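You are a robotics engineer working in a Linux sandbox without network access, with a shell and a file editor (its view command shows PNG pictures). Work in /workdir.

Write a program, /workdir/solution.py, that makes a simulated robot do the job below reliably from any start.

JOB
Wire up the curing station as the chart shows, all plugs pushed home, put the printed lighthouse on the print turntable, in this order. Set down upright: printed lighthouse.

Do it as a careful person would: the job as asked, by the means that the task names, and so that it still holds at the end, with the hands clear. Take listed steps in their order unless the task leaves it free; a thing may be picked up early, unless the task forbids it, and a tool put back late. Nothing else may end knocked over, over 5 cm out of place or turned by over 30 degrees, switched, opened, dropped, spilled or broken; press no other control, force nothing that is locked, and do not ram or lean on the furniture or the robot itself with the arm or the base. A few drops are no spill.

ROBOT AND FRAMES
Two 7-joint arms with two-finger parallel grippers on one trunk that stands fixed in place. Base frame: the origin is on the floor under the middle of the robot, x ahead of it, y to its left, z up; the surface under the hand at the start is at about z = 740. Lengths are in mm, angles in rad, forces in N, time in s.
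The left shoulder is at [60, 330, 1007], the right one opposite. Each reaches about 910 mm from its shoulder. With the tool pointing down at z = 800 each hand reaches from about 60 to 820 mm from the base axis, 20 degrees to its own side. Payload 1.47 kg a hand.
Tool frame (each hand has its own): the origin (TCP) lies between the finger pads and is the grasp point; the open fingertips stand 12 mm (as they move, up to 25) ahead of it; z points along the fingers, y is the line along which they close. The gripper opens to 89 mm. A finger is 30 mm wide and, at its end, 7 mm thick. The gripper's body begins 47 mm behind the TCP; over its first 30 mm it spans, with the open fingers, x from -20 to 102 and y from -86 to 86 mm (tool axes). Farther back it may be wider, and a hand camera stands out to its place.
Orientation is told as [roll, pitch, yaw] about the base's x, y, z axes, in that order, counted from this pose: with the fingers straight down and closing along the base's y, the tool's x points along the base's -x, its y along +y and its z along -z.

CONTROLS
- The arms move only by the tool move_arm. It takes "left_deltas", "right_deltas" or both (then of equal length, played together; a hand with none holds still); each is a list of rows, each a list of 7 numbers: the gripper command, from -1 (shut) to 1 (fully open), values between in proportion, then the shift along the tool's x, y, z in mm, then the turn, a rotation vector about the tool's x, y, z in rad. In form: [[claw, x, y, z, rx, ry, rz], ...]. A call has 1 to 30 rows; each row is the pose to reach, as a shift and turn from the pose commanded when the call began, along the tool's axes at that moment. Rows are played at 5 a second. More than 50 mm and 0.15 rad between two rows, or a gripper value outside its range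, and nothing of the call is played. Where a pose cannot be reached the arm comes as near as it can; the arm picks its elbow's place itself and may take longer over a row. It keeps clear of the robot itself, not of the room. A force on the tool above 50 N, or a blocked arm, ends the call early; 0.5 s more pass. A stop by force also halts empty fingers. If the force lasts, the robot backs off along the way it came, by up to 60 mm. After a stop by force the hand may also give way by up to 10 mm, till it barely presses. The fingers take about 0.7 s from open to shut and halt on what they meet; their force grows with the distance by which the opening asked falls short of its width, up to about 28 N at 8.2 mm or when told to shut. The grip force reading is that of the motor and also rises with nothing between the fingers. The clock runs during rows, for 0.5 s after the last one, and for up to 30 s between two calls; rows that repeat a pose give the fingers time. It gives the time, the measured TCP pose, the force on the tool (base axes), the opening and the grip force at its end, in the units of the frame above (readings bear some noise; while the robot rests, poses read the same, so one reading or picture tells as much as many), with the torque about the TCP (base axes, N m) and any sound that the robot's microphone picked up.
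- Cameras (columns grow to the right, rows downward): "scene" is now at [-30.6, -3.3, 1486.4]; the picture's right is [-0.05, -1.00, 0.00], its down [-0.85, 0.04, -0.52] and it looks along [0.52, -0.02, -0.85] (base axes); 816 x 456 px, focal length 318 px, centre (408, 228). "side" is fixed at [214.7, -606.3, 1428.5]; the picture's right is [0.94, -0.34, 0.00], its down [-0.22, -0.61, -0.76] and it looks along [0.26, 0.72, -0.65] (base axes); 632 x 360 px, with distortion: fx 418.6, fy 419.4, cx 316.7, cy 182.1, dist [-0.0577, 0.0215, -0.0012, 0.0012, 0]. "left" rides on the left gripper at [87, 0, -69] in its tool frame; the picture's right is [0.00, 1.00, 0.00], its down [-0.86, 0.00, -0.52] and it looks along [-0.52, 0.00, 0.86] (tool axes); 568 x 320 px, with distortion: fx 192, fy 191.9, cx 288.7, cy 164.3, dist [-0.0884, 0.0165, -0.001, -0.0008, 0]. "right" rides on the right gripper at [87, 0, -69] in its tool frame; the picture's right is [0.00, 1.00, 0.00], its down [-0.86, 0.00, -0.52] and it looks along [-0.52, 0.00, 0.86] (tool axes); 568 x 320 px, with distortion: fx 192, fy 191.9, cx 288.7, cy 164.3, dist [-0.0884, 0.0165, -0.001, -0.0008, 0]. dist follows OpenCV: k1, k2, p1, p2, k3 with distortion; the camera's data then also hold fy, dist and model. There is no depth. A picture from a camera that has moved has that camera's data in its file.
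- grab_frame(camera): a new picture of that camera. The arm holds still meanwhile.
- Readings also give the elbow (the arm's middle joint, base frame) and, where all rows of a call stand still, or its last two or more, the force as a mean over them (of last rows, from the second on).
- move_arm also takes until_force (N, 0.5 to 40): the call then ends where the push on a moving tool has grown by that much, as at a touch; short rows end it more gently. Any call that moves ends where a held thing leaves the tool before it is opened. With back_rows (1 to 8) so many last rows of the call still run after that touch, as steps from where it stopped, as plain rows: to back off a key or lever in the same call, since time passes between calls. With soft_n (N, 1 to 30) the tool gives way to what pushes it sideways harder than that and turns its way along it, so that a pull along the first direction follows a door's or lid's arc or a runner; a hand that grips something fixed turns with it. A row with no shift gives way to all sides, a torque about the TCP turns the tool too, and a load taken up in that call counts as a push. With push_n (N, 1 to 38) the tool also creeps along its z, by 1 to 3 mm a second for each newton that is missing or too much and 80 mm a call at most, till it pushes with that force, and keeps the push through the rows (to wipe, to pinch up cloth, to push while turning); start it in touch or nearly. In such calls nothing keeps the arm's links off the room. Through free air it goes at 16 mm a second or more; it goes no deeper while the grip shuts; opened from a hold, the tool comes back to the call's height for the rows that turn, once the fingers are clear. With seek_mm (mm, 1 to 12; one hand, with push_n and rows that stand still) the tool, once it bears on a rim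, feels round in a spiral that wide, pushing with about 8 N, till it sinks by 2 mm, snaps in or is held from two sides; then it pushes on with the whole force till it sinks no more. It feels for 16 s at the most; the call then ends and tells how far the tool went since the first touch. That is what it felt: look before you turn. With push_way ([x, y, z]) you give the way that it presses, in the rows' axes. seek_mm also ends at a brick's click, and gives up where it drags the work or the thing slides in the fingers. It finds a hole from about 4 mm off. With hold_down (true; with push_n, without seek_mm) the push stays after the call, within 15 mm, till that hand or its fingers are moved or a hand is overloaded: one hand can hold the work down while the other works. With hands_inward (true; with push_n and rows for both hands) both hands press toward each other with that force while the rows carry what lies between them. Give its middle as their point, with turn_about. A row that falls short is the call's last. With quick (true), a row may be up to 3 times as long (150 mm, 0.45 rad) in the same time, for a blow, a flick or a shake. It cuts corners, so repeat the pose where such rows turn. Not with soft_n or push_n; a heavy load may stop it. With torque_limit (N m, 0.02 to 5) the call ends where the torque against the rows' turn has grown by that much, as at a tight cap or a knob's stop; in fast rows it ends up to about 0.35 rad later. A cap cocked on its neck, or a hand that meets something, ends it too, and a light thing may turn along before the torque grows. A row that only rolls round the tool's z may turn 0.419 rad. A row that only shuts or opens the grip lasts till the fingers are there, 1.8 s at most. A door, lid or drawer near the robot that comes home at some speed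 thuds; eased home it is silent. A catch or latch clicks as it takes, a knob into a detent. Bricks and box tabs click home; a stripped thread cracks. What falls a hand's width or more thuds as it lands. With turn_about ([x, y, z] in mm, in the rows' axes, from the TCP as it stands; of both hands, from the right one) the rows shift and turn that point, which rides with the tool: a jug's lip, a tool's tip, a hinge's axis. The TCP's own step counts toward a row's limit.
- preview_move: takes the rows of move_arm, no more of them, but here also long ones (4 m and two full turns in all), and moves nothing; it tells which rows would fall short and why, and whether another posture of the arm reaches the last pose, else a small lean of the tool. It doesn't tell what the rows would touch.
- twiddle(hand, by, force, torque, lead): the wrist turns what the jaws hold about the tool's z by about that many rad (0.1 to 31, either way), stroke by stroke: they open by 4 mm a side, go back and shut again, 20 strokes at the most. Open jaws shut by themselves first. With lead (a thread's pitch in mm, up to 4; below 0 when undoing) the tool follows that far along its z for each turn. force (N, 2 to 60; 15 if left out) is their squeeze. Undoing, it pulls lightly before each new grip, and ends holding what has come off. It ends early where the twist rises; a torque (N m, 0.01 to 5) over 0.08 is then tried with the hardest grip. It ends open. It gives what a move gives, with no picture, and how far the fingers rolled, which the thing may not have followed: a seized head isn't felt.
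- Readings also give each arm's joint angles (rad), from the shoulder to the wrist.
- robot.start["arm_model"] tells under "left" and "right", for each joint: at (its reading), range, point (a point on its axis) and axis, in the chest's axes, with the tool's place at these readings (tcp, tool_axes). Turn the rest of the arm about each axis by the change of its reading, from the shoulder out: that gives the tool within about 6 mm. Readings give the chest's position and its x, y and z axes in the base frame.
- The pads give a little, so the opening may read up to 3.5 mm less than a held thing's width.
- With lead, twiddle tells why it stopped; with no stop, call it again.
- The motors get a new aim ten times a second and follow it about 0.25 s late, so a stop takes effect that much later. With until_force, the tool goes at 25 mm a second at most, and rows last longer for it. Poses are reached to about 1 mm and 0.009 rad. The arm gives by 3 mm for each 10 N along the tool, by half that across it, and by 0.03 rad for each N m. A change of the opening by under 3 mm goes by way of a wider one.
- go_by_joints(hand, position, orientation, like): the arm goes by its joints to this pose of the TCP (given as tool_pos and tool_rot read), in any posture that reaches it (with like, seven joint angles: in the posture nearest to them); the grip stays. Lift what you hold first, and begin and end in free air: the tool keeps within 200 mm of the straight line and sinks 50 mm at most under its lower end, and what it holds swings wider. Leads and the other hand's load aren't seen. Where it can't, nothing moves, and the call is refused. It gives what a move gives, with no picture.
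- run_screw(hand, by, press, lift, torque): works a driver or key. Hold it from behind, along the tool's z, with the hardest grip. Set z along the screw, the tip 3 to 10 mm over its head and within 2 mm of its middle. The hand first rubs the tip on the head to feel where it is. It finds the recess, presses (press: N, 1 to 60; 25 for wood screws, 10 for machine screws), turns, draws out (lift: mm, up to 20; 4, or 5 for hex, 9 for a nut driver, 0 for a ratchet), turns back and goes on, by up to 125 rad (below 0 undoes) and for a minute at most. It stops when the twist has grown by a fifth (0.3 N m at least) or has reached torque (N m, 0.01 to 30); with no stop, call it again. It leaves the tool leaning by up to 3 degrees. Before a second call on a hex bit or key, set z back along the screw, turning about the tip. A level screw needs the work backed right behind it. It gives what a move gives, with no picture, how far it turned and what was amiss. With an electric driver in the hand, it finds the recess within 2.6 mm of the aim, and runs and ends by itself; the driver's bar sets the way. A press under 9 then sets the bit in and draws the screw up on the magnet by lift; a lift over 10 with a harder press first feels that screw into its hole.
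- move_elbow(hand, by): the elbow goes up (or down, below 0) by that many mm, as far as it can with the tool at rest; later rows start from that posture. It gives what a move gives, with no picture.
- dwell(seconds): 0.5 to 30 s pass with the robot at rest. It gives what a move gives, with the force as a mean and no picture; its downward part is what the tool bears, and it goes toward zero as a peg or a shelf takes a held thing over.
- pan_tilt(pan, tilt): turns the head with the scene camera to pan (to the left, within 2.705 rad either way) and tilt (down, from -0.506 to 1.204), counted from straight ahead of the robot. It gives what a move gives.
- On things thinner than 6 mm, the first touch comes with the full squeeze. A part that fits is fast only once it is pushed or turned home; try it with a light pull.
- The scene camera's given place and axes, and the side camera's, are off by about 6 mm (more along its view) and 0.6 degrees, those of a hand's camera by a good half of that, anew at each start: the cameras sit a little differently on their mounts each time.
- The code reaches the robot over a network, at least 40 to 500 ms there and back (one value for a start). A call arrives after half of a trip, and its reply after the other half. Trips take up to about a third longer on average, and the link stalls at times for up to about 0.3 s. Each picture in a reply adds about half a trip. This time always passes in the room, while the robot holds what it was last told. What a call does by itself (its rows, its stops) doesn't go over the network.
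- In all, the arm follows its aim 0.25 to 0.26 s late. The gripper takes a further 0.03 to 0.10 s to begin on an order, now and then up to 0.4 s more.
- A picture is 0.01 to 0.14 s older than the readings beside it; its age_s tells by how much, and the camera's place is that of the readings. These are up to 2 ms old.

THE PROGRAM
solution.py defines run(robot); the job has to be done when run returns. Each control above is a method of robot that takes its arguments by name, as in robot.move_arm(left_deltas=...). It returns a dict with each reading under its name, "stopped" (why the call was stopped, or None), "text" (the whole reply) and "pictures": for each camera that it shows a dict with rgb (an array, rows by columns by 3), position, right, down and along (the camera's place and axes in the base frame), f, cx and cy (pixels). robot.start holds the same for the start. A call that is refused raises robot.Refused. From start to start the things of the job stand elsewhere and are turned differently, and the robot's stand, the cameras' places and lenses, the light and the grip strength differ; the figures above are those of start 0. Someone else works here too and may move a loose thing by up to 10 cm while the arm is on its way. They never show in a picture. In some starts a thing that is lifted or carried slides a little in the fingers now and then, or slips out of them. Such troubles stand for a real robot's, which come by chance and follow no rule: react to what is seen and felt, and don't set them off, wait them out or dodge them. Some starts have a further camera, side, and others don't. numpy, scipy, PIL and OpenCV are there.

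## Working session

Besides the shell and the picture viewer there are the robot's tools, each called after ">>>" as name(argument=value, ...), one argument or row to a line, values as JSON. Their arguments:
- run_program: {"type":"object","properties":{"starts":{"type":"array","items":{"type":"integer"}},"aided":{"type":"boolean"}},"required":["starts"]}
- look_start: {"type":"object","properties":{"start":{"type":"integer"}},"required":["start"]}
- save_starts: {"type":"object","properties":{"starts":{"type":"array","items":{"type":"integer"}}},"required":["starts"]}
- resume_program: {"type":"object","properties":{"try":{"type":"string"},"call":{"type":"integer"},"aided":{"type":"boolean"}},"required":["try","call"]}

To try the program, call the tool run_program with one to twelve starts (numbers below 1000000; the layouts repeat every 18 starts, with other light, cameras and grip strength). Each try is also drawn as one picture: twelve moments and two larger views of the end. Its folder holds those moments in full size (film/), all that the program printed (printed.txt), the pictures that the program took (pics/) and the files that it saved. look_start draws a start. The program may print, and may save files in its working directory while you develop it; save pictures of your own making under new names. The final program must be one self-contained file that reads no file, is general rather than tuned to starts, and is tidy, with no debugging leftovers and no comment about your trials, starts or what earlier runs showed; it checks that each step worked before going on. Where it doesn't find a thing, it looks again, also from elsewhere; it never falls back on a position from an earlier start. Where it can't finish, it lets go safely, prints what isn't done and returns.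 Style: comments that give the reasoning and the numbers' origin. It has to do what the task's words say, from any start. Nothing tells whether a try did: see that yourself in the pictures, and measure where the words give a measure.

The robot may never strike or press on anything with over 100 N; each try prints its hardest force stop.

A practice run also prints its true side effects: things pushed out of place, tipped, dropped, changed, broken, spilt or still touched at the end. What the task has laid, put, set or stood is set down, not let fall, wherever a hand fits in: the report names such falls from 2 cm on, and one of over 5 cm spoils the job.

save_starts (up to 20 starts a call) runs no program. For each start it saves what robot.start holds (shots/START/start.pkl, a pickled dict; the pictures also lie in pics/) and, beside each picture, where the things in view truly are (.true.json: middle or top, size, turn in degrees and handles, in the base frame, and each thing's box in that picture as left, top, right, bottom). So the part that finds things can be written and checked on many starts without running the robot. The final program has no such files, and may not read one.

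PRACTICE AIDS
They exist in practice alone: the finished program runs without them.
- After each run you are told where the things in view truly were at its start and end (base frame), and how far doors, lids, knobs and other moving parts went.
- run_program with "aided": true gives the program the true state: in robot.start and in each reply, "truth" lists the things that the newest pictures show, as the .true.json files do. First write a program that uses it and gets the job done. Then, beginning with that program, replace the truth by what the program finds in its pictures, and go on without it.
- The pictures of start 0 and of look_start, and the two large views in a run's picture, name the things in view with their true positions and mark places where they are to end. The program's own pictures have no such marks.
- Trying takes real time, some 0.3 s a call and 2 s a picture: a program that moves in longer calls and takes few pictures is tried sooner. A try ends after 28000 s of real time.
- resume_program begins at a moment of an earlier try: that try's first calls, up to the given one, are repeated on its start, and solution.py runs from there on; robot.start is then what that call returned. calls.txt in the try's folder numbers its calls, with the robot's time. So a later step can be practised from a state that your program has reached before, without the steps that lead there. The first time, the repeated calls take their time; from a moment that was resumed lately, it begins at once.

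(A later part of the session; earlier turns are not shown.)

>>> run_program(
  starts=[1,0,3,6,7,12,13,15],
  aided=true,
)

```text
start 1: the program ran to its end; ended at 369 s after 219 calls; force stops 0; side effects: none; picture: runs/027_start1/film.png
truly, at the start (base frame, mm): red lead middle [423.0, 17.0, 744.0]; red plug middle [514.0, 78.0, 747.0], turned -57.0 degrees; red plug middle [549.0, 23.0, 747.0], turned -57.0 degrees; green lead middle [379.0, -183.0, 743.0]; green plug middle [500.0, -179.0, 747.0], turned -104.0 degrees; green plug middle [484.0, -243.0, 747.0], turned -104.0 degrees; blue lead middle [287.0, 150.0, 743.0]; blue plug middle [397.0, 198.0, 747.0], turned -82.0 degrees; blue plug middle [406.0, 133.0, 747.0], turned -82.0 degrees; yellow lead middle [364.0, -1.0, 743.0]; yellow plug middle [483.0, -20.0, 747.0], turned -115.0 degrees; yellow plug middle [455.0, -80.0, 747.0], turned -115.0 degrees; printed lighthouse middle [501.0, 272.0, 770.0], turned -73.0 degrees; print turntable top [626.0, -205.0, 816.0], turned -90.0 degrees; short mould wall middle [415.0, -495.0, 773.0], turned -90.0 degrees; long mould wall middle [461.0, -495.0, 773.0], turned -90.0 degrees
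truly, at the end (base frame, mm): red lead middle [423.0, 17.0, 744.0]; red plug middle [514.0, 78.0, 747.0], turned -57.0 degrees; red plug middle [549.0, 23.0, 747.0], turned -57.0 degrees; green lead middle [379.0, -183.0, 743.0]; green plug middle [500.0, -179.0, 747.0], turned -104.0 degrees; green plug middle [484.0, -243.0, 747.0], turned -104.0 degrees; blue lead middle [287.0, 150.0, 743.0]; blue plug middle [397.0, 198.0, 747.0], turned -82.0 degrees; blue plug middle [406.0, 133.0, 747.0], turned -82.0 degrees; yellow lead middle [364.0, -1.0, 743.0]; yellow plug middle [483.0, -20.0, 747.0], turned -115.0 degrees; yellow plug middle [455.0, -80.0, 747.0], turned -115.0 degrees; printed lighthouse middle [626.0, -205.0, 846.0], turned 78.0 degrees; print turntable top [626.0, -205.0, 816.0], turned -90.0 degrees; enamel pot middle [328.0, 430.0, 761.0], turned -90.0 degrees; short mould wall middle [369.0, -495.0, 773.0], turned -90.0 degrees
laid (-112.6 354.3 15.6 y-80 r-4)
Trying anew: stopped in row 9 (left hand): the held thing left the tool; the commanded pose is now the measured one.
stowed (-196.9 385.0 0.0 y0 r90)
laid (-121.8 324.6 15.7 y-148 r-4)
Trying anew: an arm fell short of its goal.
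stowed (-198.6 387.7 0.0 y0 r90)
setup stopped in row 25 (left hand): the held thing left the tool; the commanded pose is now the measured one
stowed (-197.5 384.1 0.0 y0 r90)
True
cpu 17 s, wall 42:54 +400

start 0: the program ran to its end; ended at 405 s after 242 calls; force stops 0; side effects: none; picture: runs/027_start0/film.png
truly, at the start (base frame, mm): red lead middle [275.0, -8.0, 742.0]; red plug middle [391.0, 28.0, 747.0], turned -89.0 degrees; red plug middle [392.0, -38.0, 747.0], turned -89.0 degrees; green lead middle [388.0, -211.0, 743.0]; green plug middle [490.0, -147.0, 747.0], turned -74.0 degrees; green plug middle [509.0, -210.0, 747.0], turned -74.0 degrees; blue lead middle [364.0, 202.0, 743.0]; blue plug middle [465.0, 269.0, 747.0], turned -72.0 degrees; blue plug middle [485.0, 206.0, 747.0], turned -72.0 degrees; yellow lead middle [415.0, -64.0, 745.0]; yellow plug middle [529.0, -29.0, 747.0], turned -89.0 degrees; yellow plug middle [531.0, -95.0, 747.0], turned -89.0 degrees; printed lighthouse middle [326.0, 312.0, 770.0], turned -150.0 degrees; print turntable top [625.0, -155.0, 816.0], turned -90.0 degrees; enamel pot middle [328.0, 480.0, 761.0], turned -90.0 degrees; long mould wall middle [461.0, -445.0, 773.0], turned -90.0 degrees
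truly, at the end (base frame, mm): red lead middle [275.0, -8.0, 742.0]; red plug middle [391.0, 28.0, 747.0], turned -89.0 degrees; red plug middle [392.0, -38.0, 747.0], turned -89.0 degrees; green lead middle [388.0, -211.0, 743.0]; green plug middle [490.0, -147.0, 747.0], turned -74.0 degrees; green plug middle [509.0, -210.0, 747.0], turned -74.0 degrees; blue lead middle [364.0, 202.0, 743.0]; blue plug middle [465.0, 269.0, 747.0], turned -72.0 degrees; blue plug middle [485.0, 206.0, 747.0], turned -72.0 degrees; yellow lead middle [415.0, -64.0, 745.0]; yellow plug middle [529.0, -29.0, 747.0], turned -89.0 degrees; yellow plug middle [531.0, -95.0, 747.0], turned -89.0 degrees; printed lighthouse middle [627.0, -155.0, 846.0], turned -64.0 degrees; print turntable top [625.0, -155.0, 816.0], turned -90.0 degrees; short mould wall middle [369.0, -445.0, 773.0], turned -90.0 degrees; short mould wall middle [415.0, -445.0, 773.0], turned -90.0 degrees
setup stopped in row 19 (left hand): the held thing left the tool; the commanded pose is now the measured one
stowed (-201.2 384.1 0.0 y0 r90)
laid (-126.4 318.7 15.5 y96 r-4)
Trying anew: the lighthouse does not stand where it was set down.
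stowed (-188.7 385.6 0.0 y0 r90)
laid (-160.0 294.5 15.0 y142 r-4)
Trying anew: the lighthouse does not stand where it was set down.
stowed (-201.3 386.5 0.0 y0 r90)
True
cpu 19 s, wall 42:24 +477

start 3: the program ran to its end; ended at 411 s after 237 calls; force stops 0; side effects: none; picture: runs/027_start3/film.png
truly, at the start (base frame, mm): red lead middle [245.0, -39.0, 743.0]; red plug middle [366.0, -46.0, 747.0], turned -109.0 degrees; red plug middle [344.0, -108.0, 747.0], turned -109.0 degrees; green lead middle [288.0, -253.0, 743.0]; green plug middle [397.0, -203.0, 747.0], turned -81.0 degrees; green plug middle [407.0, -268.0, 747.0], turned -81.0 degrees; blue lead middle [345.0, 127.0, 743.0]; blue plug middle [449.0, 190.0, 747.0], turned -74.0 degrees; blue plug middle [466.0, 127.0, 747.0], turned -74.0 degrees; yellow lead middle [347.0, -96.0, 743.0]; yellow plug middle [460.0, -55.0, 747.0], turned -86.0 degrees; yellow plug middle [465.0, -121.0, 747.0], turned -86.0 degrees; printed lighthouse middle [368.0, 257.0, 770.0], turned 126.0 degrees; print turntable top [576.0, -205.0, 816.0], turned -90.0 degrees; long mould wall middle [411.0, -495.0, 773.0], turned -90.0 degrees; long mould wall middle [457.0, -495.0, 773.0], turned -90.0 degrees
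truly, at the end (base frame, mm): red lead middle [245.0, -39.0, 743.0]; red plug middle [366.0, -46.0, 747.0], turned -109.0 degrees; red plug middle [345.0, -108.0, 747.0], turned -109.0 degrees; green lead middle [288.0, -253.0, 743.0]; green plug middle [397.0, -203.0, 747.0], turned -81.0 degrees; green plug middle [407.0, -268.0, 747.0], turned -81.0 degrees; blue lead middle [345.0, 127.0, 743.0]; blue plug middle [449.0, 190.0, 747.0], turned -74.0 degrees; blue plug middle [466.0, 127.0, 747.0], turned -74.0 degrees; yellow lead middle [347.0, -96.0, 743.0]; yellow plug middle [460.0, -55.0, 747.0], turned -86.0 degrees; yellow plug middle [465.0, -121.0, 747.0], turned -86.0 degrees; printed lighthouse middle [576.0, -203.0, 846.0], turned 72.0 degrees; print turntable top [576.0, -205.0, 816.0], turned -90.0 degrees; short mould wall middle [319.0, -495.0, 773.0], turned -90.0 degrees; short mould wall middle [365.0, -495.0, 773.0], turned -90.0 degrees
setup stopped in row 25 (left hand): the held thing left the tool; the commanded pose is now the measured one
Trying anew: the lighthouse does not stand where it was set down.
stowed (-197.5 384.6 0.0 y0 r90)
laid (-143.4 356.1 15.7 y-123 r-4)
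stowed (-193.7 383.8 0.0 y0 r90)
laid (-97.0 320.9 15.4 y-149 r-4)
stowed (-192.8 383.8 0.0 y0 r90)
True
cpu 19 s, wall 42:54 +623

start 6: the program ran to its end; ended at 303 s after 197 calls; force stops 0; side effects: none; picture: runs/027_start6/film.png
truly, at the start (base frame, mm): red lead middle [464.0, 31.0, 748.0]; red plug middle [584.0, 8.0, 747.0], turned -120.0 degrees; red plug middle [550.0, -49.0, 747.0], turned -120.0 degrees; green lead middle [381.0, -331.0, 743.0]; green plug middle [488.0, -274.0, 747.0], turned -78.0 degrees; green plug middle [502.0, -339.0, 747.0], turned -78.0 degrees; blue lead middle [365.0, 49.0, 743.0]; blue plug middle [483.0, 76.0, 747.0], turned -93.0 degrees; blue plug middle [479.0, 10.0, 747.0], turned -93.0 degrees; yellow lead middle [411.0, -106.0, 743.0]; yellow plug middle [531.0, -97.0, 747.0], turned -101.0 degrees; yellow plug middle [518.0, -161.0, 747.0], turned -101.0 degrees; printed lighthouse middle [462.0, 244.0, 770.0], turned -30.0 degrees; print turntable top [676.0, -255.0, 816.0], turned -90.0 degrees
truly, at the end (base frame, mm): red lead middle [464.0, 31.0, 748.0]; red plug middle [584.0, 8.0, 747.0], turned -120.0 degrees; red plug middle [550.0, -49.0, 747.0], turned -120.0 degrees; green lead middle [381.0, -331.0, 743.0]; green plug middle [488.0, -274.0, 747.0], turned -78.0 degrees; green plug middle [502.0, -339.0, 747.0], turned -78.0 degrees; blue lead middle [365.0, 49.0, 743.0]; blue plug middle [483.0, 76.0, 747.0], turned -93.0 degrees; blue plug middle [479.0, 10.0, 747.0], turned -93.0 degrees; yellow lead middle [411.0, -106.0, 743.0]; yellow plug middle [531.0, -97.0, 747.0], turned -101.0 degrees; yellow plug middle [518.0, -161.0, 747.0], turned -101.0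 degrees; printed lighthouse middle [678.0, -256.0, 846.0], turned -27.0 degrees; print turntable top [676.0, -255.0, 816.0], turned -90.0 degrees; enamel pot middle [378.0, 380.0, 761.0], turned -90.0 degrees; enamel pot middle [373.0, 460.0, 761.0], turned -90.0 degrees
laid (-203.8 381.0 15.3 y-24 r-4)
stowed (-201.6 383.8 0.0 y0 r90)
laid (-194.5 386.7 15.4 y-57 r-4)
stowed (-196.3 384.3 -0.0 y0 r90)
laid (-168.6 335.4 15.1 y-26 r-4)
stowed (-193.3 385.0 0.0 y0 r90)
True
cpu 17 s, wall 42:24 +349

start 7: the program ran to its end; ended at 326 s after 190 calls; force stops 0; side effects: none; picture: runs/027_start7/film.png
truly, at the start (base frame, mm): red lead middle [362.0, 139.0, 744.0]; red plug middle [473.0, 92.0, 747.0], turned -129.0 degrees; red plug middle [431.0, 40.0, 747.0], turned -129.0 degrees; green lead middle [286.0, -257.0, 743.0]; green plug middle [391.0, -198.0, 747.0], turned -76.0 degrees; green plug middle [407.0, -262.0, 747.0], turned -76.0 degrees; blue lead middle [353.0, 124.0, 745.0]; blue plug middle [434.0, 211.0, 747.0], turned -59.0 degrees; blue plug middle [470.0, 158.0, 748.0], turned -58.0 degrees; yellow lead middle [346.0, -32.0, 743.0]; yellow plug middle [460.0, -72.0, 747.0], turned -126.0 degrees; yellow plug middle [421.0, -126.0, 747.0], turned -126.0 degrees; printed lighthouse middle [415.0, 328.0, 770.0], turned 93.0 degrees; print turntable top [576.0, -205.0, 816.0], turned -90.0 degrees; red tape gun middle [462.0, 449.0, 769.0], turned 10.0 degrees; enamel pot middle [278.0, 430.0, 761.0], turned -90.0 degrees
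truly, at the end (base frame, mm): red lead middle [362.0, 139.0, 744.0]; red plug middle [473.0, 92.0, 747.0], turned -129.0 degrees; red plug middle [431.0, 40.0, 747.0], turned -129.0 degrees; green lead middle [286.0, -257.0, 743.0]; green plug middle [391.0, -198.0, 747.0], turned -76.0 degrees; green plug middle [407.0, -262.0, 747.0], turned -76.0 degrees; blue lead middle [353.0, 124.0, 745.0]; blue plug middle [434.0, 211.0, 747.0], turned -59.0 degrees; blue plug middle [470.0, 158.0, 748.0], turned -58.0 degrees; yellow lead middle [346.0, -32.0, 743.0]; yellow plug middle [460.0, -72.0, 747.0], turned -126.0 degrees; yellow plug middle [421.0, -126.0, 747.0], turned -126.0 degrees; printed lighthouse middle [578.0, -205.0, 846.0], turned -90.0 degrees; print turntable top [576.0, -205.0, 816.0], turned -90.0 degrees; short mould wall middle [319.0, -495.0, 773.0], turned -90.0 degrees; short mould wall middle [365.0, -495.0, 773.0], turned -90.0 degrees
laid (-221.2 341.5 15.0 y26 r-4)
stowed (-190.5 385.6 -0.0 y0 r90)
setup an arm fell short of its goal
stowed (-191.1 385.5 0.0 y0 r90)
laid (-176.2 353.5 15.8 y-90 r-4)
stowed (-197.0 385.0 -0.0 y0 r90)
True
cpu 17 s, wall 42:23 +364

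start 12: the program ran to its end; ended at 314 s after 192 calls; force stops 0; side effects: none; picture: runs/027_start12/film.png
truly, at the start (base frame, mm): red lead middle [416.0, 139.0, 744.0]; red plug middle [522.0, 195.0, 747.0], turned -75.0 degrees; red plug middle [537.0, 132.0, 747.0], turned -79.0 degrees; green lead middle [471.0, -97.0, 743.0]; green plug middle [591.0, -107.0, 747.0], turned -111.0 degrees; green plug middle [568.0, -169.0, 747.0], turned -111.0 degrees; blue lead middle [304.0, 246.0, 741.0]; blue plug middle [424.0, 261.0, 747.0], turned -99.0 degrees; blue plug middle [413.0, 196.0, 747.0], turned -99.0 degrees; yellow lead middle [432.0, 67.0, 744.0]; yellow plug middle [552.0, 75.0, 747.0], turned -100.0 degrees; yellow plug middle [539.0, 10.0, 747.0], turned -102.0 degrees; printed lighthouse middle [480.0, 423.0, 770.0], turned 152.0 degrees; print turntable top [675.0, -55.0, 816.0], turned -90.0 degrees; enamel pot middle [378.0, 580.0, 761.0], turned -90.0 degrees; red tape gun middle [562.0, 599.0, 769.0], turned 10.0 degrees
truly, at the end (base frame, mm): red lead middle [416.0, 139.0, 744.0]; red plug middle [522.0, 195.0, 747.0], turned -75.0 degrees; red plug middle [537.0, 132.0, 747.0], turned -79.0 degrees; green lead middle [471.0, -97.0, 743.0]; green plug middle [591.0, -107.0, 747.0], turned -111.0 degrees; green plug middle [568.0, -169.0, 747.0], turned -111.0 degrees; blue lead middle [304.0, 246.0, 741.0]; blue plug middle [424.0, 261.0, 747.0], turned -99.0 degrees; blue plug middle [413.0, 196.0, 747.0], turned -99.0 degrees; yellow lead middle [432.0, 67.0, 744.0]; yellow plug middle [552.0, 75.0, 747.0], turned -100.0 degrees; yellow plug middle [539.0, 10.0, 747.0], turned -102.0 degrees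; printed lighthouse middle [672.0, -57.0, 846.0], turned 79.0 degrees; print turntable top [675.0, -55.0, 816.0], turned -90.0 degrees; short mould wall middle [419.0, -345.0, 773.0], turned -90.0 degrees; short mould wall middle [465.0, -345.0, 773.0], turned -90.0 degrees
setup the lighthouse is no longer where it was
stowed (-200.3 383.9 0.0 y0 r90)
laid (-121.8 287.0 15.2 y109 r-4)
stowed (-199.4 385.0 0.0 y0 r90)
laid (-184.1 390.1 15.6 y-119 r-4)
stowed (-197.3 386.5 0.0 y0 r90)
True
cpu 14 s, wall 42:24 +359

start 13: the program ran to its end; ended at 351 s after 216 calls; force stops 0; side effects: none; picture: runs/027_start13/film.png
truly, at the start (base frame, mm): red lead middle [352.0, -30.0, 743.0]; red plug middle [444.0, 48.0, 747.0], turned -65.0 degrees; red plug middle [471.0, -11.0, 747.0], turned -65.0 degrees; green lead middle [344.0, -249.0, 744.0]; green plug middle [464.0, -264.0, 747.0], turned -113.0 degrees; green plug middle [438.0, -325.0, 747.0], turned -113.0 degrees; blue lead middle [343.0, 157.0, 743.0]; blue plug middle [460.0, 185.0, 747.0], turned -92.0 degrees; blue plug middle [457.0, 119.0, 747.0], turned -92.0 degrees; yellow lead middle [393.0, -211.0, 743.0]; yellow plug middle [496.0, -147.0, 747.0], turned -76.0 degrees; yellow plug middle [513.0, -211.0, 747.0], turned -76.0 degrees; printed lighthouse middle [349.0, 69.0, 770.0], turned -111.0 degrees; print turntable top [576.0, -255.0, 816.0], turned -90.0 degrees; wiring chart middle [762.0, -37.0, 873.0], turned -91.0 degrees; red tape gun middle [462.0, 399.0, 769.0], turned 10.0 degrees
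truly, at the end (base frame, mm): red lead middle [352.0, -30.0, 743.0]; red plug middle [444.0, 48.0, 747.0], turned -65.0 degrees; red plug middle [471.0, -11.0, 747.0], turned -65.0 degrees; green lead middle [344.0, -249.0, 744.0]; green plug middle [464.0, -264.0, 747.0], turned -113.0 degrees; green plug middle [438.0, -325.0, 747.0], turned -113.0 degrees; blue lead middle [343.0, 157.0, 743.0]; blue plug middle [460.0, 185.0, 747.0], turned -92.0 degrees; blue plug middle [457.0, 119.0, 747.0], turned -92.0 degrees; yellow lead middle [393.0, -211.0, 743.0]; yellow plug middle [496.0, -147.0, 747.0], turned -76.0 degrees; yellow plug middle [513.0, -211.0, 747.0], turned -76.0 degrees; printed lighthouse middle [576.0, -254.0, 846.0], turned -127.0 degrees; print turntable top [576.0, -255.0, 816.0], turned -90.0 degrees; enamel pot middle [278.0, 380.0, 761.0], turned -90.0 degrees; enamel pot middle [273.0, 460.0, 761.0], turned -90.0 degrees
laid (-238.7 316.8 16.0 y-8 r-4)
Trying anew: stopped in row 7 (right hand): the held thing left the tool; the commanded pose is now the measured one.
Trying anew: the lighthouse is no longer where it was.
stowed (-261.3 390.4 -0.0 y0 r90)
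laid (-100.1 363.2 15.4 y-104 r-4)
stowed (-193.7 385.5 0.0 y0 r90)
laid (-234.4 342.2 15.4 y-38 r-4)
Trying anew: the lighthouse does not stand where it was set down.
stowed (-199.7 389.6 0.0 y0 r90)
True
cpu 20 s, wall 42:55 +376

start 15: the program ran to its end; ended at 283 s after 306 calls; force stops 0; side effects: none; picture: runs/027_start15/film.png
truly, at the start (base frame, mm): red lead middle [360.0, 147.0, 743.0]; red plug middle [479.0, 166.0, 747.0], turned -97.0 degrees; red plug middle [471.0, 100.0, 747.0], turned -97.0 degrees; green lead middle [329.0, -166.0, 743.0]; green plug middle [450.0, -163.0, 747.0], turned -105.0 degrees; green plug middle [433.0, -227.0, 747.0], turned -105.0 degrees; blue lead middle [358.0, 314.0, 743.0]; blue plug middle [479.0, 314.0, 747.0], turned -106.0 degrees; blue plug middle [460.0, 251.0, 747.0], turned -106.0 degrees; yellow lead middle [367.0, -20.0, 743.0]; yellow plug middle [487.0, -28.0, 747.0], turned -109.0 degrees; yellow plug middle [465.0, -90.0, 747.0], turned -109.0 degrees; printed lighthouse middle [344.0, 415.0, 770.0], turned -93.0 degrees; print turntable top [576.0, -105.0, 816.0], turned -90.0 degrees; enamel pot middle [278.0, 530.0, 761.0], turned -90.0 degrees; red tape gun middle [462.0, 549.0, 769.0], turned 10.0 degrees
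truly, at the end (base frame, mm): red lead middle [360.0, 147.0, 743.0]; red plug middle [479.0, 166.0, 747.0], turned -97.0 degrees; red plug middle [471.0, 100.0, 747.0], turned -97.0 degrees; green lead middle [329.0, -166.0, 743.0]; green plug middle [450.0, -163.0, 747.0], turned -105.0 degrees; green plug middle [433.0, -227.0, 747.0], turned -105.0 degrees; blue lead middle [358.0, 314.0, 743.0]; blue plug middle [479.0, 314.0, 747.0], turned -106.0 degrees; blue plug middle [460.0, 251.0, 747.0], turned -106.0 degrees; yellow lead middle [367.0, -20.0, 743.0]; yellow plug middle [487.0, -28.0, 747.0], turned -109.0 degrees; yellow plug middle [465.0, -90.0, 747.0], turned -109.0 degrees; printed lighthouse middle [577.0, -104.0, 846.0], turned -158.0 degrees; print turntable top [576.0, -105.0, 816.0], turned -90.0 degrees; short mould wall middle [319.0, -395.0, 773.0], turned -90.0 degrees; short mould wall middle [365.0, -395.0, 773.0], turned -90.0 degrees
laid (-200.2 331.2 15.3 y59 r-4)
Trying anew: no arm can take the lighthouse where it is.
Trying anew: no arm can take the lighthouse where it is.
Trying anew: no arm can take the lighthouse where it is.
exp the lighthouse could not be moved
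Trying anew: no arm can take the lighthouse where it is.
Trying anew: no arm can take the lighthouse where it is.
Trying anew: no arm can take the lighthouse where it is.
Trying anew: no arm can take the lighthouse where it is.
exp the lighthouse could not be moved
Trying anew: no arm can take the lighthouse where it is.
Trying anew: no arm can take the lighthouse where it is.
Trying anew: no arm can take the lighthouse where it is.
Trying anew: no arm can take the lighthouse where it is.
exp the lighthouse could not be moved
True
cpu 26 s, wall 42:58 +540
```

```bash
cd /workdir && grep -n -A1 "haul?" runs/027_start15/dbg.txt | cut -c1-260 | sed -n 1,70p
```

```text
57:   haul? left (-175.2 372.6 29.4 y59 r-46) (-271.6 322.4 53.7 y16 r34) 0.9
58-   preview {'left hand would fall short': "row 23, 24, 25, 26, 27, 28, 29 (row 23: the arm would meet the robot's body; short by 2.0 mm and 0.052 rad; no clear posture reaches the last pose from here; it does with the tool turned by [-0.192, 0.14, -0.105] r
59:   haul? left (-175.2 372.6 29.4 y59 r-46) (-270.1 319.9 53.7 y45 r34) 0.9
60-   preview {'left hand would fall short': 'row 23, 24, 25, 26, 27 (row 23: joint 4 at its end (1 is at the shoulder); short by 6.0 mm and 0.192 rad; another posture of the arm reaches the last pose)'}
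61:   haul? left (-177.7 368.5 30.3 y-121 r29) (-264.0 331.2 49.1 y74 r-52) 0.9
62-   preview {'left hand would fall short': 'row 10, 11, 12, 13, 14, 15, 16, 17, 18, 19 (row 10: joint 2, 7 at its end (1 is at the shoulder); short by 4.0 mm and 2.147 rad; another posture of the arm reaches the last pose)'}
63:   haul? left (-177.7 368.5 30.3 y-121 r29) (-269.1 330.8 49.1 y115 r-52) 0.9
64-   preview {'left hand would fall short': 'row 10, 11, 12, 13, 14, 15, 16, 17, 18, 19, 20, 21, 22, 23, 24, 25, 26 (row 10: joint 2, 7 at its end (1 is at the shoulder); short by 4.0 mm and 2.147 rad; another posture of the arm reaches the last pose)'}
65:   haul? right (-175.2 372.6 29.4 y59 r-46) (-267.6 318.4 53.7 y74 r34) 0.9
66-   preview {'right hand would fall short': 'row 6, 7, 8, 9, 10, 11, 12, 13, 14, 15, 16 (row 6: the arm is stretched; short by 66.0 mm and 0.105 rad; another posture of the arm reaches the last pose)'}
67:   haul? right (-175.2 372.6 29.4 y59 r-46) (-270.1 319.9 53.7 y45 r34) 0.9
68-   preview {'right hand would fall short': 'row 6, 7, 8, 9, 10, 11, 12, 13, 14, 15, 16, 17, 18 (row 6: the arm is stretched; short by 66.0 mm and 0.105 rad; another posture of the arm reaches the last pose)'}
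69:   haul? right (-177.7 368.5 30.3 y-121 r29) (-264.0 316.8 49.1 y-74 r-52) 0.9
70-   preview {'right hand would fall short': 'row 6, 7, 8, 9, 10, 11, 12, 13, 14 (row 6: the arm is stretched; short by 9.0 mm and 0.017 rad; another posture of the arm reaches the last pose)'}
71:   haul? right (-177.7 368.5 30.3 y-121 r29) (-269.1 317.2 49.1 y-115 r-52) 0.9
72-   preview {'right hand would fall short': 'row 6, 7, 8, 9, 10, 11, 12, 13, 14 (row 6: the arm is stretched; short by 9.0 mm and 0.017 rad; another posture of the arm reaches the last pose)'}
73:   haul? left (-179.7 365.2 29.7 y59 r20) (-228.1 335.0 30.5 y16 r20) 3.4
74-   preview {'left hand would fall short': "row 14, 15, 16, 17, 18, 19 (row 14: the arm would meet the robot's body; short by 9.0 mm and 0.157 rad; another posture of the arm reaches the last pose)"}
75:   haul? left (-179.7 365.2 29.7 y59 r20) (-238.0 351.8 30.5 y45 r20) 3.4
76-   preview every row is in reach
--
101:   haul? left (-231.6 359.8 29.4 y45 r-46) (-290.5 322.5 53.5 y18 r34) 0.9
102-   preview {'left hand would fall short': 'row 19, 20, 21, 22, 23, 24 (row 19: joint 4 at its end (1 is at the shoulder); short by 8.0 mm and 0.157 rad; no clear posture reaches the last pose from here; it does with the tool turned by [-0.087, 0.244, 0.0] 
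103:   haul? left (-231.6 359.8 29.4 y45 r-46) (-289.3 320.5 53.5 y46 r34) 0.9
104-   preview {'left hand would fall short': 'row 17, 18, 19, 20, 21, 22 (row 17: joint 4 at its end (1 is at the shoulder); short by 3.0 mm and 0.07 rad; no clear posture reaches the last pose from here; it does with the tool turned by [-0.244, 0.017, -0.105
105:   haul? left (-235.0 356.4 30.3 y-135 r29) (-284.3 330.2 48.9 y74 r-52) 0.9
106-   preview {'left hand would fall short': 'row 10, 11, 12, 13, 14, 15, 16, 17, 18 (row 10: joint 2, 7 at its end (1 is at the shoulder); short by 4.0 mm and 2.426 rad; another posture of the arm reaches the last pose)'}
107:   haul? left (-235.0 356.4 30.3 y-135 r29) (-288.7 329.9 48.9 y115 r-52) 0.9
108-   preview {'left hand would fall short': 'row 10, 11, 12, 13, 14, 15, 16, 17, 18, 20, 21, 22, 23, 24, 25 (row 10: joint 2, 7 at its end (1 is at the shoulder); short by 4.0 mm and 2.426 rad; another posture of the arm reaches the last pose)'}
109:   haul? right (-231.6 359.8 29.4 y45 r-46) (-287.2 319.4 53.5 y75 r34) 0.9
110-   preview {'right hand would fall short': 'row 6, 7, 8, 9, 10, 11, 12, 13, 14, 15, 16, 17 (row 6: the arm is stretched; short by 24.0 mm and 0.035 rad; another posture of the arm reaches the last pose)'}
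111:   haul? right (-231.6 359.8 29.4 y45 r-46) (-289.3 320.5 53.5 y47 r34) 0.9
112-   preview {'right hand would fall short': 'row 11, 12, 13, 14, 15, 16, 17, 18, 19, 20, 21, 22, 23, 24, 25, 26, 27, 28, 29 (row 11: the arm is stretched; short by 10.0 mm and 0.017 rad; no clear posture reaches the last pose from here; it does with the too
113:   haul? right (-235.0 356.4 30.3 y-135 r29) (-284.3 317.8 48.9 y-74 r-52) 0.9
114-   preview {'right hand would fall short': 'row 7, 8, 9, 10, 11, 12, 13, 14 (row 7: the arm would meet the other arm; short by 107.0 mm and 0.314 rad; another posture of the arm reaches the last pose)'}
115:   haul? right (-235.0 356.4 30.3 y-135 r29) (-288.7 318.1 48.9 y-115 r-52) 0.9
116-   preview {'right hand would fall short': 'row 12, 13, 14, 15, 16, 17, 18, 19, 20, 21, 22, 23, 24 (row 12: the arm would meet the other arm; short by 45.0 mm and 0.14 rad; another posture of the arm reaches the last pose)'}
117:   haul? left (-237.7 353.7 29.7 y45 r20) (-248.4 336.1 29.5 y18 r20) 3.4
118-   preview {'left hand would fall short': "row 20, 21, 22, 23, 24, 25, 26, 27, 28 (row 20: the arm would meet the robot's body; short by 5.0 mm and 0.122 rad; another posture of the arm reaches the last pose)"}
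119:   haul? left (-237.7 353.7 29.7 y45 r20) (-258.8 352.6 29.5 y46 r20) 3.4
120-   preview {'left hand would fall short': 'row 19, 20, 21, 22, 23, 24 (row 19: joint 4 at its end (1 is at the shoulder); short by 17.0 mm and 0.017 rad; another posture of the arm reaches the last pose)'}
121:   haul? left (-236.4 355.0 27.7 y-135 r7) (-327.3 324.0 27.5 y0 r7) 3.4
122-   preview {'left hand would fall short': 'row 9, 10, 11, 12, 13, 14, 15, 21, 22, 23, 24, 25 (row 9: joint 2, 7 at its end (1 is at the shoulder); short by 4.0 mm and 2.426 rad; no clear posture reaches the last pose from here; it does with the tool turned
123:   haul? left (-236.4 355.0 27.7 y-135 r7) (-322.3 304.2 27.5 y29 r7) 3.4
124-   preview {'left hand would fall short': 'row 9, 10, 11, 12, 13, 14, 15, 16, 20, 21, 22, 23, 24 (row 9: joint 2, 7 at its end (1 is at the shoulder); short by 4.0 mm and 2.426 rad; no clear posture reaches the last pose from here; it does with the tool tu
125:   haul? right (-237.7 353.7 29.7 y45 r20) (-276.1 362.2 29.5 y75 r20) 3.4
126-   preview {'right hand would fall short': 'row 15 (row 15: the arm would meet the other arm; short by 8.0 mm and 0.0 rad; another posture of the arm reaches the last pose)'}
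127:   haul? right (-237.7 353.7 29.7 y45 r20) (-259.0 352.8 29.5 y47 r20) 3.4
128-   preview {'right hand would fall short': 'row 15 (row 15: the arm would meet the other arm; short by 8.0 mm and 0.0 rad; another posture of the arm reaches the last pose)'}
129:   haul? right (-236.4 355.0 27.7 y-135 r7) (-327.3 324.0 27.5 y0 r7) 3.4
130-   preview {'right hand would fall short': 'row 7, 8, 9, 10, 11, 12, 13, 14, 15, 16, 17, 18 (row 7: the arm would meet the other arm; short by 33.0 mm and 0.087 rad; no clear posture reaches the last pose from here)'}
131:   haul? right (-236.4 355.0 27.7 y-135 r7) (-322.3 343.8 27.5 y-29 r7) 3.4
132-   preview {'right hand would fall short': 'row 7, 8, 9, 10, 11, 12, 13, 14, 15, 16, 17 (row 7: the arm would meet the other arm; short by 33.0 mm and 0.087 rad; no clear posture reaches the last pose from here; it does with the tool turned by [0.506, 0.15
--
138:   haul? left (-231.5 359.8 29.4 y45 r-46) (-290.5 322.5 53.5 y18 r34) 0.9
139-   preview {'left hand would fall short': 'row 19, 20, 21, 22, 23, 24 (row 19: joint 4 at its end (1 is at the shoulder); short by 8.0 mm and 0.157 rad; no clear posture reaches the last pose from here; it does with the tool turned by [-0.087, 0.244, 0.0] 
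140:   haul? left (-231.5 359.8 29.4 y45 r-46) (-289.3 320.6 53.5 y46 r34) 0.9
141-   preview {'left hand would fall short': 'row 17, 18, 19, 20, 21, 22 (row 17: joint 4 at its end (1 is at the shoulder); short by 3.0 mm and 0.07 rad; no clear posture reaches the last pose from here; it does with the tool turned by [-0.244, 0.017, -0.105
142:   haul? left (-235.0 356.4 30.3 y-135 r29) (-284.3 330.2 48.9 y74 r-52) 0.9
143-   preview {'left hand would fall short': 'row 10, 11, 12, 13, 14, 15, 16, 17, 18 (row 10: joint 2, 7 at its end (1 is at the shoulder); short by 4.0 mm and 2.426 rad; another posture of the arm reaches the last pose)'}
144:   haul? left (-235.0 356.4 30.3 y-135 r29) (-288.7 329.9 48.9 y115 r-52) 0.9
145-   preview {'left hand would fall short': 'row 10, 11, 12, 13, 14, 15, 16, 17, 18, 20, 21, 22, 23, 24, 25 (row 10: joint 2, 7 at its end (1 is at the shoulder); short by 4.0 mm and 2.426 rad; another posture of the arm reaches the last pose)'}
146:   haul? right (-231.5 359.8 29.4 y45 r-46) (-287.2 319.4 53.5 y75 r34) 0.9
147-   preview {'right hand would fall short': 'row 6, 7, 8, 9, 10, 11, 12, 13, 14, 15, 16, 17 (row 6: the arm is stretched; short by 25.0 mm and 0.035 rad; another posture of the arm reaches the last pose)'}
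148:   haul? right (-231.5 359.8 29.4 y45 r-46) (-289.3 320.5 53.5 y47 r34) 0.9
149-   preview {'right hand would fall short': 'row 11, 12, 13, 14, 15, 16, 17, 18, 19, 20, 21, 22, 23, 24, 25, 26, 27, 28, 29 (row 11: the arm is stretched; short by 11.0 mm and 0.017 rad; no clear posture reaches the last pose from here; it does with the too
150:   haul? right (-235.0 356.4 30.3 y-135 r29) (-284.3 317.8 48.9 y-74 r-52) 0.9
151-   preview {'right hand would fall short': 'row 7, 8, 9, 10, 11, 12, 13, 14 (row 7: the arm would meet the other arm; short by 108.0 mm and 0.314 rad; another posture of the arm reaches the last pose)'}
152:   haul? right (-235.0 356.4 30.3 y-135 r29) (-288.7 318.1 48.9 y-115 r-52) 0.9
153-   preview {'right hand would fall short': 'row 12, 13, 14, 15, 16, 17, 18, 19, 20, 21, 22, 23, 24 (row 12: the arm would meet the other arm; short by 45.0 mm and 0.14 rad; another posture of the arm reaches the last pose)'}
```

```bash
cd /workdir && grep -n -B14 "held thing left\|does not stand\|fell short" runs/027_start1/dbg.txt runs/027_start13/dbg.txt runs/027_start0/dbg.txt | grep -v "PIC\|preview" | cut -c16-230 | head -150
```

```text
/dbg.txt-61-   haul? left (-105.2 311.7 30.3 y99 r29) (-244.1 327.0 49.0 y74 r-52) 0.9
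/dbg.txt-63-HAUL left (-105.2 311.7 30.3 y99 r29) (-244.1 327.0 49.0 y74 r-52)
/dbg.txt-64-     #47 t81 l to (-105.2 311.7 140.0 y99 r29) -> (-105.2 311.9 138.8 y99 r28) F [0.4, 0.3, -0.2] gap 39.9   
/dbg.txt-65-     #48 t84 l to (-105.2 311.7 85.3 y99 r29) -> (-105.2 311.9 85.6 y100 r29) F [-0.3, -0.2, -0.2] gap 39.9 {'until_force': 3.0}  
/dbg.txt-67-   tower (-113.0 355.1 15.5 y-81 r-4) 0.91
/dbg.txt-68-      TRUE p(-107.5 325.1 13.2 y18 r-4)
/dbg.txt-69-     #50 t87 l to (-106.1 312.3 30.3 y99 r29) -> (-106.5 311.8 30.5 y99 r28) F [-0.2, 0.1, -0.1] gap 39.9 {'until_force': 3.0}  
/dbg.txt-71-   tower (-112.5 354.7 15.4 y-81 r-4) 0.88
/dbg.txt-72-      TRUE p(-107.5 325.1 13.2 y18 r-4)
/dbg.txt-73-     #52 t89 l to (-105.7 311.9 30.3 y99 r29) -> (-105.8 312.0 30.5 y99 r29) F [0.0, -0.3, -0.2] gap 39.9 {'until_force': 3.0}  
/dbg.txt-74-     #53 t90 l to (-105.8 312.0 30.5 y99 r29) -> (-105.9 312.0 30.5 y99 r29) F [-0.4, 0.2, -0.9] gap 26.9   
/dbg.txt:75:     #54 t92 l to (-244.1 327.0 71.0 y74 r-52) -> (-153.7 316.5 62.0 y94 r13) F [-0.5, 0.6, -0.3] gap 0.0  stopped in row 9 (left hand): the held thing left the tool; the commanded p 
/dbg.txt-76-     #55 t94 l to (-153.7 316.5 62.0 y94 r13) -> (-152.4 314.0 61.8 y94 r13) F [-0.9, -0.6, -0.1] gap 47.8   
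/dbg.txt-77-     #56 t95 l to (-152.4 314.0 116.8 y94 r13) -> (-152.7 314.0 117.1 y94 r13) F [0.3, 0.2, -0.2] gap 47.8   
/dbg.txt:78:>> Trying anew: stopped in row 9 (left hand): the held thing left the tool; the commanded pose is now the measured one.

/dbg.txt-180-   tower (-123.3 324.8 15.9 y-148 r-4) 0.88
/dbg.txt-181-      TRUE p(-147.6 309.1 13.2 y-58 r-4)
/dbg.txt-182-     #119 t204 l to (-164.0 299.1 29.3 y-148 r-46) -> (-164.2 298.1 29.2 y-147 r-46) F [0.6, -0.3, 0.1] gap 40.1 {'until_force': 3.0}  
/dbg.txt-184-   tower (-122.9 325.0 15.9 y-147 r-4) 0.81
/dbg.txt-185-      TRUE p(-147.6 309.1 13.2 y-58 r-4)
/dbg.txt-186-     #121 t205 l to (-163.5 299.0 29.3 y-147 r-46) -> (-163.0 299.2 29.5 y-147 r-46) F [0.0, 0.7, -0.2] gap 40.1 {'until_force': 3.0}  
/dbg.txt-187-     #122 t206 l to (-163.0 299.2 29.5 y-147 r-46) -> (-163.0 299.1 29.5 y-147 r-46) F [-0.6, -0.2, -0.1] gap 26.4   
/dbg.txt-188-     #123 t214 l to (-229.4 313.7 71.8 y66 r15) -> (-229.9 314.0 72.2 y67 r15) F [0.7, 0.3, -0.6] gap 26.4   
/dbg.txt-189-     #124 t216 l to (-250.7 318.4 75.6 y19 r34) -> (-251.7 318.7 75.2 y20 r34) F [0.2, 0.0, 0.6] gap 26.4   
/dbg.txt-190-     #125 t220 l to (-251.7 318.7 24.7 y20 r34) -> (-250.4 318.6 54.5 y20 r35) F [-0.7, -0.8, 0.1] gap 26.4 {'until_force': 2.5} stopped in row 13 (left hand): the force on the tool changed by as much a
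/dbg.txt-191-     #126 t221 l to (-250.4 318.6 54.5 y20 r35) -> (-250.4 318.6 54.4 y20 r34) F [-0.1, 0.1, 0.3] gap 48.2   
/dbg.txt-192-     #127 t222 l to (-250.4 318.6 109.4 y20 r34) -> (-250.6 319.2 85.5 y20 r34) F [-0.4, -0.2, 1.0] gap 48.2   {'left hand out of reach, approached as far as the arm can': "row 3 (row 3: the arm would m
/dbg.txt:193:>> Trying anew: an arm fell short of its goal.

/dbg.txt-229-   tower [((-198.5 387.8 -0.0 y0 r90), 0.89)]
/dbg.txt-230-      TRUE p(-199.5 387.1 29.2 y63 r90)
/dbg.txt-232-     #151 t252 l to (-198.5 387.8 140.0 y0 r29) -> (-199.7 387.5 140.6 y0 r29) F [-0.1, -0.6, 0.8] gap 40.0   
/dbg.txt-233-     #152 t255 l to (-198.5 387.8 102.0 y0 r29) -> (-197.8 387.4 102.0 y0 r29) F [0.4, 0.2, 0.2] gap 40.0 {'until_force': 3.0}  
/dbg.txt-235-   tower (-198.4 387.8 -0.0 y0 r90) 0.9
/dbg.txt-236-      TRUE p(-199.5 387.1 29.2 y63 r90)
/dbg.txt-237-     #154 t258 l to (-198.4 387.8 47.0 y0 r29) -> (-198.4 388.2 46.9 y0 r29) F [0.8, -0.1, 0.1] gap 40.0 {'until_force': 3.0}  
/dbg.txt-239-   tower (-198.6 387.9 -0.0 y0 r90) 0.89
/dbg.txt-240-      TRUE p(-199.5 387.1 29.2 y63 r90)
/dbg.txt-241-     #156 t260 l to (-198.6 387.9 47.0 y0 r29) -> (-198.5 388.2 47.0 y0 r29) F [0.1, 0.0, -0.3] gap 40.0 {'until_force': 3.0}  
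/dbg.txt-242-     #157 t261 l to (-198.5 388.2 47.0 y0 r29) -> (-198.6 388.3 47.0 y0 r29) F [0.1, 0.3, 0.1] gap 26.7   
/dbg.txt:243:     #158 t266 l to (-240.0 328.1 56.0 y77 r-52) -> (-233.8 337.2 110.6 y66 r-40) F [0.4, 0.4, 0.3] gap 0.0  stopped in row 25 (left hand): the held thing left the tool; the commanded  
/dbg.txt-244-     #159 t268 l to (-233.8 337.2 110.6 y66 r-40) -> (-233.5 336.9 110.8 y66 r-40) F [-0.9, 0.2, -0.7] gap 48.3   
/dbg.txt-245-     #160 t269 l to (-233.5 336.9 165.8 y66 r-40) -> (-233.1 336.9 165.9 y66 r-40) F [0.4, -1.0, 0.0] gap 48.3   
/dbg.txt:246:>> setup stopped in row 25 (left hand): the held thing left the tool; the commanded pose is now the measured one

3/dbg.txt-57-   haul? right (-191.1 310.7 29.4 y-8 r-46) (-247.9 315.3 53.6 y68 r34) 2.09
3/dbg.txt-59-HAUL right (-191.1 310.7 29.4 y-8 r-46) (-247.9 315.3 53.6 y68 r34)
3/dbg.txt-60-     #44 t67 r to (-191.1 310.7 140.0 y-8 r-46) -> (-191.7 312.7 141.1 y-8 r-46) F [-0.3, 0.8, -1.3] gap 40.0   
3/dbg.txt-61-     #45 t70 r to (-191.1 310.7 84.4 y-8 r-46) -> (-190.9 308.6 82.5 y-8 r-46) F [-0.6, 0.0, 0.0] gap 40.0 {'until_force': 3.0}  
3/dbg.txt-63-   tower (-240.0 316.6 16.0 y-7 r-4) 0.87
3/dbg.txt-64-      TRUE p(-211.3 313.1 14.2 y-96 r-4)
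3/dbg.txt-65-     #47 t74 r to (-192.2 310.4 29.4 y-7 r-46) -> (-192.4 311.0 29.4 y-7 r-46) F [0.7, 0.3, 0.3] gap 40.0 {'until_force': 3.0}  
3/dbg.txt-67-   tower (-240.1 316.8 16.0 y-7 r-4) 0.87
3/dbg.txt-68-      TRUE p(-211.3 313.1 14.2 y-96 r-4)
3/dbg.txt-69-     #49 t75 r to (-192.3 310.9 29.5 y-7 r-46) -> (-191.7 311.5 30.3 y-7 r-46) F [0.0, -1.0, 0.6] gap 40.0 {'until_force': 3.0}  
3/dbg.txt-70-     #50 t76 r to (-191.7 311.5 30.3 y-7 r-46) -> (-191.6 311.3 29.9 y-7 r-46) F [0.6, -0.1, -0.1] gap 27.1   
3/dbg.txt:71:     #51 t78 r to (-247.9 315.3 75.6 y68 r34) -> (-201.2 311.1 62.2 y6 r-33) F [-0.7, -0.1, 0.9] gap 0.0  stopped in row 7 (right hand): the held thing left the tool; the commanded  
3/dbg.txt-72-     #52 t80 r to (-201.2 311.1 62.2 y6 r-33) -> (-201.1 311.4 61.8 y6 r-32) F [1.0, 0.1, -0.1] gap 47.8   
3/dbg.txt-73-     #53 t81 r to (-201.1 311.4 116.8 y6 r-32) -> (-201.6 311.1 116.0 y6 r-32) F [0.0, -0.6, 0.9] gap 47.8   
3/dbg.txt:74:>> Trying anew: stopped in row 7 (right hand): the held thing left the tool; the commanded pose is now the measured one.

3/dbg.txt-261-      TRUE p(-213.3 324.1 14.2 y-121 r-4)
3/dbg.txt-262-     #165 t267 r to (-197.9 312.6 29.5 y-37 r-46) -> (-200.2 310.8 29.5 y-37 r-46) F [-0.5, -0.5, 0.4] gap 39.8 {'until_force': 3.0}  
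3/dbg.txt-264-   tower (-236.0 341.9 15.3 y-37 r-4) 0.87
3/dbg.txt-265-      TRUE p(-213.3 324.1 14.2 y-121 r-4)
3/dbg.txt-266-     #167 t268 r to (-197.8 312.6 29.5 y-37 r-46) -> (-197.6 313.5 29.9 y-38 r-46) F [-0.4, 1.4, -0.7] gap 39.8 {'until_force': 3.0}  
3/dbg.txt-267-     #168 t269 r to (-197.6 313.5 29.9 y-38 r-46) -> (-197.1 313.6 30.2 y-38 r-46) F [0.3, 0.0, 0.4] gap 26.7   
3/dbg.txt-268-     #169 t276 r to (-256.1 322.6 75.7 y69 r34) -> (-255.8 322.8 74.7 y69 r34) F [-0.3, 0.4, -0.7] gap 26.7   
3/dbg.txt-269-     #170 t279 r to (-255.8 322.8 24.7 y69 r34) -> (-255.1 322.4 55.4 y69 r34) F [0.7, 0.2, 0.2] gap 26.7 {'until_force': 2.5} stopped in row 13 (right hand): the force on the tool changed by as much a
3/dbg.txt-270-     #171 t280 r to (-255.1 322.4 55.4 y69 r34) -> (-255.1 322.4 55.3 y69 r34) F [0.2, 0.4, 0.4] gap 47.5   
3/dbg.txt-271-     #172 t282 r to (-255.1 322.4 110.3 y69 r34) -> (-256.1 323.9 110.6 y69 r34) F [0.8, -0.1, -0.1] gap 47.5   
3/dbg.txt-273-   tower set (-244.1 347.8 -0.0 y0 r90) 0.83
3/dbg.txt-274-      TRUE p(-244.3 347.1 30.2 y-72 r90)
3/dbg.txt:275:>> Trying anew: the lighthouse does not stand where it was set down.

/dbg.txt-25-   tower [((-257.0 297.5 -0.0 y0 r90), 0.93)]
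/dbg.txt-26-      TRUE p(-257.7 296.7 30.4 y-138 r90)
/dbg.txt-28-     #25 t39 l to (-257.0 297.5 140.0 y74 r-40) -> (-256.0 297.3 140.8 y74 r-40) F [-0.6, 0.5, 0.5] gap 40.1   
/dbg.txt-29-     #26 t42 l to (-257.0 297.5 102.0 y74 r-40) -> (-256.3 297.7 100.4 y74 r-40) F [-0.2, -0.1, 0.5] gap 40.1 {'until_force': 3.0}  
/dbg.txt-31-   tower (-257.6 297.0 -0.0 y0 r90) 0.9
/dbg.txt-32-      TRUE p(-257.7 296.7 30.4 y-138 r90)
/dbg.txt-33-     #28 t45 l to (-257.6 297.0 47.0 y74 r-40) -> (-258.8 296.6 48.8 y74 r-40) F [0.2, 0.1, 0.2] gap 40.1 {'until_force': 3.0}  
/dbg.txt-35-   tower (-256.9 297.5 -0.0 y0 r90) 0.89
/dbg.txt-36-      TRUE p(-257.7 296.7 30.4 y-138 r90)
/dbg.txt-37-     #30 t47 l to (-256.9 297.5 47.0 y74 r-40) -> (-257.2 297.6 46.2 y75 r-40) F [0.9, 0.7, -0.4] gap 40.1 {'until_force': 3.0}  
/dbg.txt-38-     #31 t48 l to (-257.2 297.6 46.2 y75 r-40) -> (-257.3 297.7 46.2 y75 r-40) F [0.8, -0.2, 0.5] gap 26.1   
/dbg.txt:39:     #32 t52 l to (-114.4 316.2 56.0 y119 r32) -> (-134.9 307.7 113.2 y111 r19) F [0.8, -2.1, 1.1] gap 0.0  stopped in row 19 (left hand): the held thing left the tool; the commanded  
/dbg.txt-40-     #33 t54 l to (-134.9 307.7 113.2 y111 r19) -> (-136.6 311.7 112.4 y111 r19) F [0.0, 0.1, 0.9] gap 48.5   
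/dbg.txt-41-     #34 t55 l to (-136.6 311.7 167.4 y111 r19) -> (-137.2 312.9 167.0 y111 r19) F [0.4, -0.3, -0.8] gap 48.5   
/dbg.txt:42:>> setup stopped in row 19 (left hand): the held thing left the tool; the commanded pose is now the measured one

/dbg.txt-185-      TRUE p(-217.7 322.7 14.4 y-112 r-4)
/dbg.txt-186-     #121 t205 l to (-197.2 323.6 29.3 y2 r-46) -> (-197.3 324.8 28.6 y1 r-46) F [-0.8, 0.0, 0.7] gap 40.0 {'until_force': 3.0}  
/dbg.txt-188-   tower (-245.4 322.3 15.4 y2 r-4) 0.85
/dbg.txt-189-      TRUE p(-217.7 322.7 14.4 y-112 r-4)
/dbg.txt-190-     #123 t207 l to (-197.3 323.8 29.3 y2 r-46) -> (-196.0 323.9 30.1 y2 r-46) F [0.3, -0.8, 0.2] gap 40.0 {'until_force': 3.0}  
/dbg.txt-191-     #124 t208 l to (-196.0 323.9 30.1 y2 r-46) -> (-196.0 323.9 30.1 y2 r-46) F [0.3, 0.8, 0.3] gap 26.3   
/dbg.txt-192-     #125 t211 l to (-247.5 319.9 75.7 y1 r34) -> (-247.4 319.2 76.2 y1 r34) F [0.4, -0.8, -0.8] gap 22.0   
/dbg.txt-193-     #126 t213 l to (-247.4 319.2 24.7 y1 r34) -> (-247.3 319.2 66.9 y1 r34) F [-0.7, 0.1, 1.1] gap 22.0 {'until_force': 2.5} stopped in row 6 (left hand): the force on the tool changed by as much as w 
/dbg.txt-194-     #127 t214 l to (-247.3 319.2 66.9 y1 r34) -> (-247.3 319.2 66.8 y1 r34) F [-0.1, 0.6, -0.2] gap 47.5   
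/dbg.txt-195-     #128 t217 l to (-247.3 319.2 121.8 y1 r34) -> (-247.6 318.6 122.2 y1 r34) F [-0.6, -0.1, -0.2] gap 47.5   
/dbg.txt-197-   tower set (-204.5 317.6 -0.0 y0 r90) 0.9
/dbg.txt-198-      TRUE p(-205.7 317.7 30.4 y-14 r90)
/dbg.txt:199:>> Trying anew: the lighthouse does not stand where it was set down.

/dbg.txt-275-     #176 t305 l to (-199.6 324.0 29.3 y142 r-46) -> (-198.9 323.0 30.6 y142 r-46) F [0.3, 0.4, -0.3] gap 40.1 {'until_force': 3.0}  
/dbg.txt-277-   tower (-161.3 293.9 14.9 y142 r-4) 0.82
/dbg.txt-278-      TRUE p(-184.7 313.7 14.4 y29 r-4)
/dbg.txt-279-     #178 t307 l to (-199.2 323.7 29.3 y142 r-46) -> (-199.1 324.2 29.6 y142 r-46) F [0.3, 0.2, -0.5] gap 40.1 {'until_force': 3.0}  
/dbg.txt-280-     #179 t308 l to (-199.1 324.2 29.6 y142 r-46) -> (-199.3 324.0 29.7 y142 r-46) F [-0.7, -0.4, -0.1] gap 26.3   
/dbg.txt-281-     #180 t315 l to (-248.5 320.1 74.7 y11 r29) -> (-249.2 320.0 73.1 y10 r29) F [-0.4, -0.1, -0.3] gap 26.9   
/dbg.txt-282-     #181 t316 l to (-252.0 319.9 75.7 y1 r34) -> (-252.7 319.5 73.7 y1 r35) F [0.2, 0.0, -0.6] gap 26.9   
/dbg.txt-283-     #182 t319 l to (-252.7 319.5 24.7 y1 r35) -> (-251.8 320.3 58.0 y1 r35) F [-0.4, -0.1, -0.2] gap 26.9 {'until_force': 2.5} stopped in row 10 (left hand): the force on the tool changed by as much as
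/dbg.txt-284-     #183 t320 l to (-251.8 320.3 58.0 y1 r35) -> (-251.9 320.4 58.0 y1 r35) F [0.0, -0.2, -0.2] gap 47.3   
/dbg.txt-285-     #184 t323 l to (-251.9 320.4 113.0 y1 r35) -> (-252.0 320.4 112.4 y1 r35) F [-0.4, 0.3, -0.8] gap 47.3   
/dbg.txt-287-   tower set (-219.5 318.3 -0.0 y0 r90) 0.87
/dbg.txt-288-      TRUE p(-220.7 318.7 30.4 y-9 r90)
/dbg.txt:289:>> Trying anew: the lighthouse does not stand where it was set down.
```

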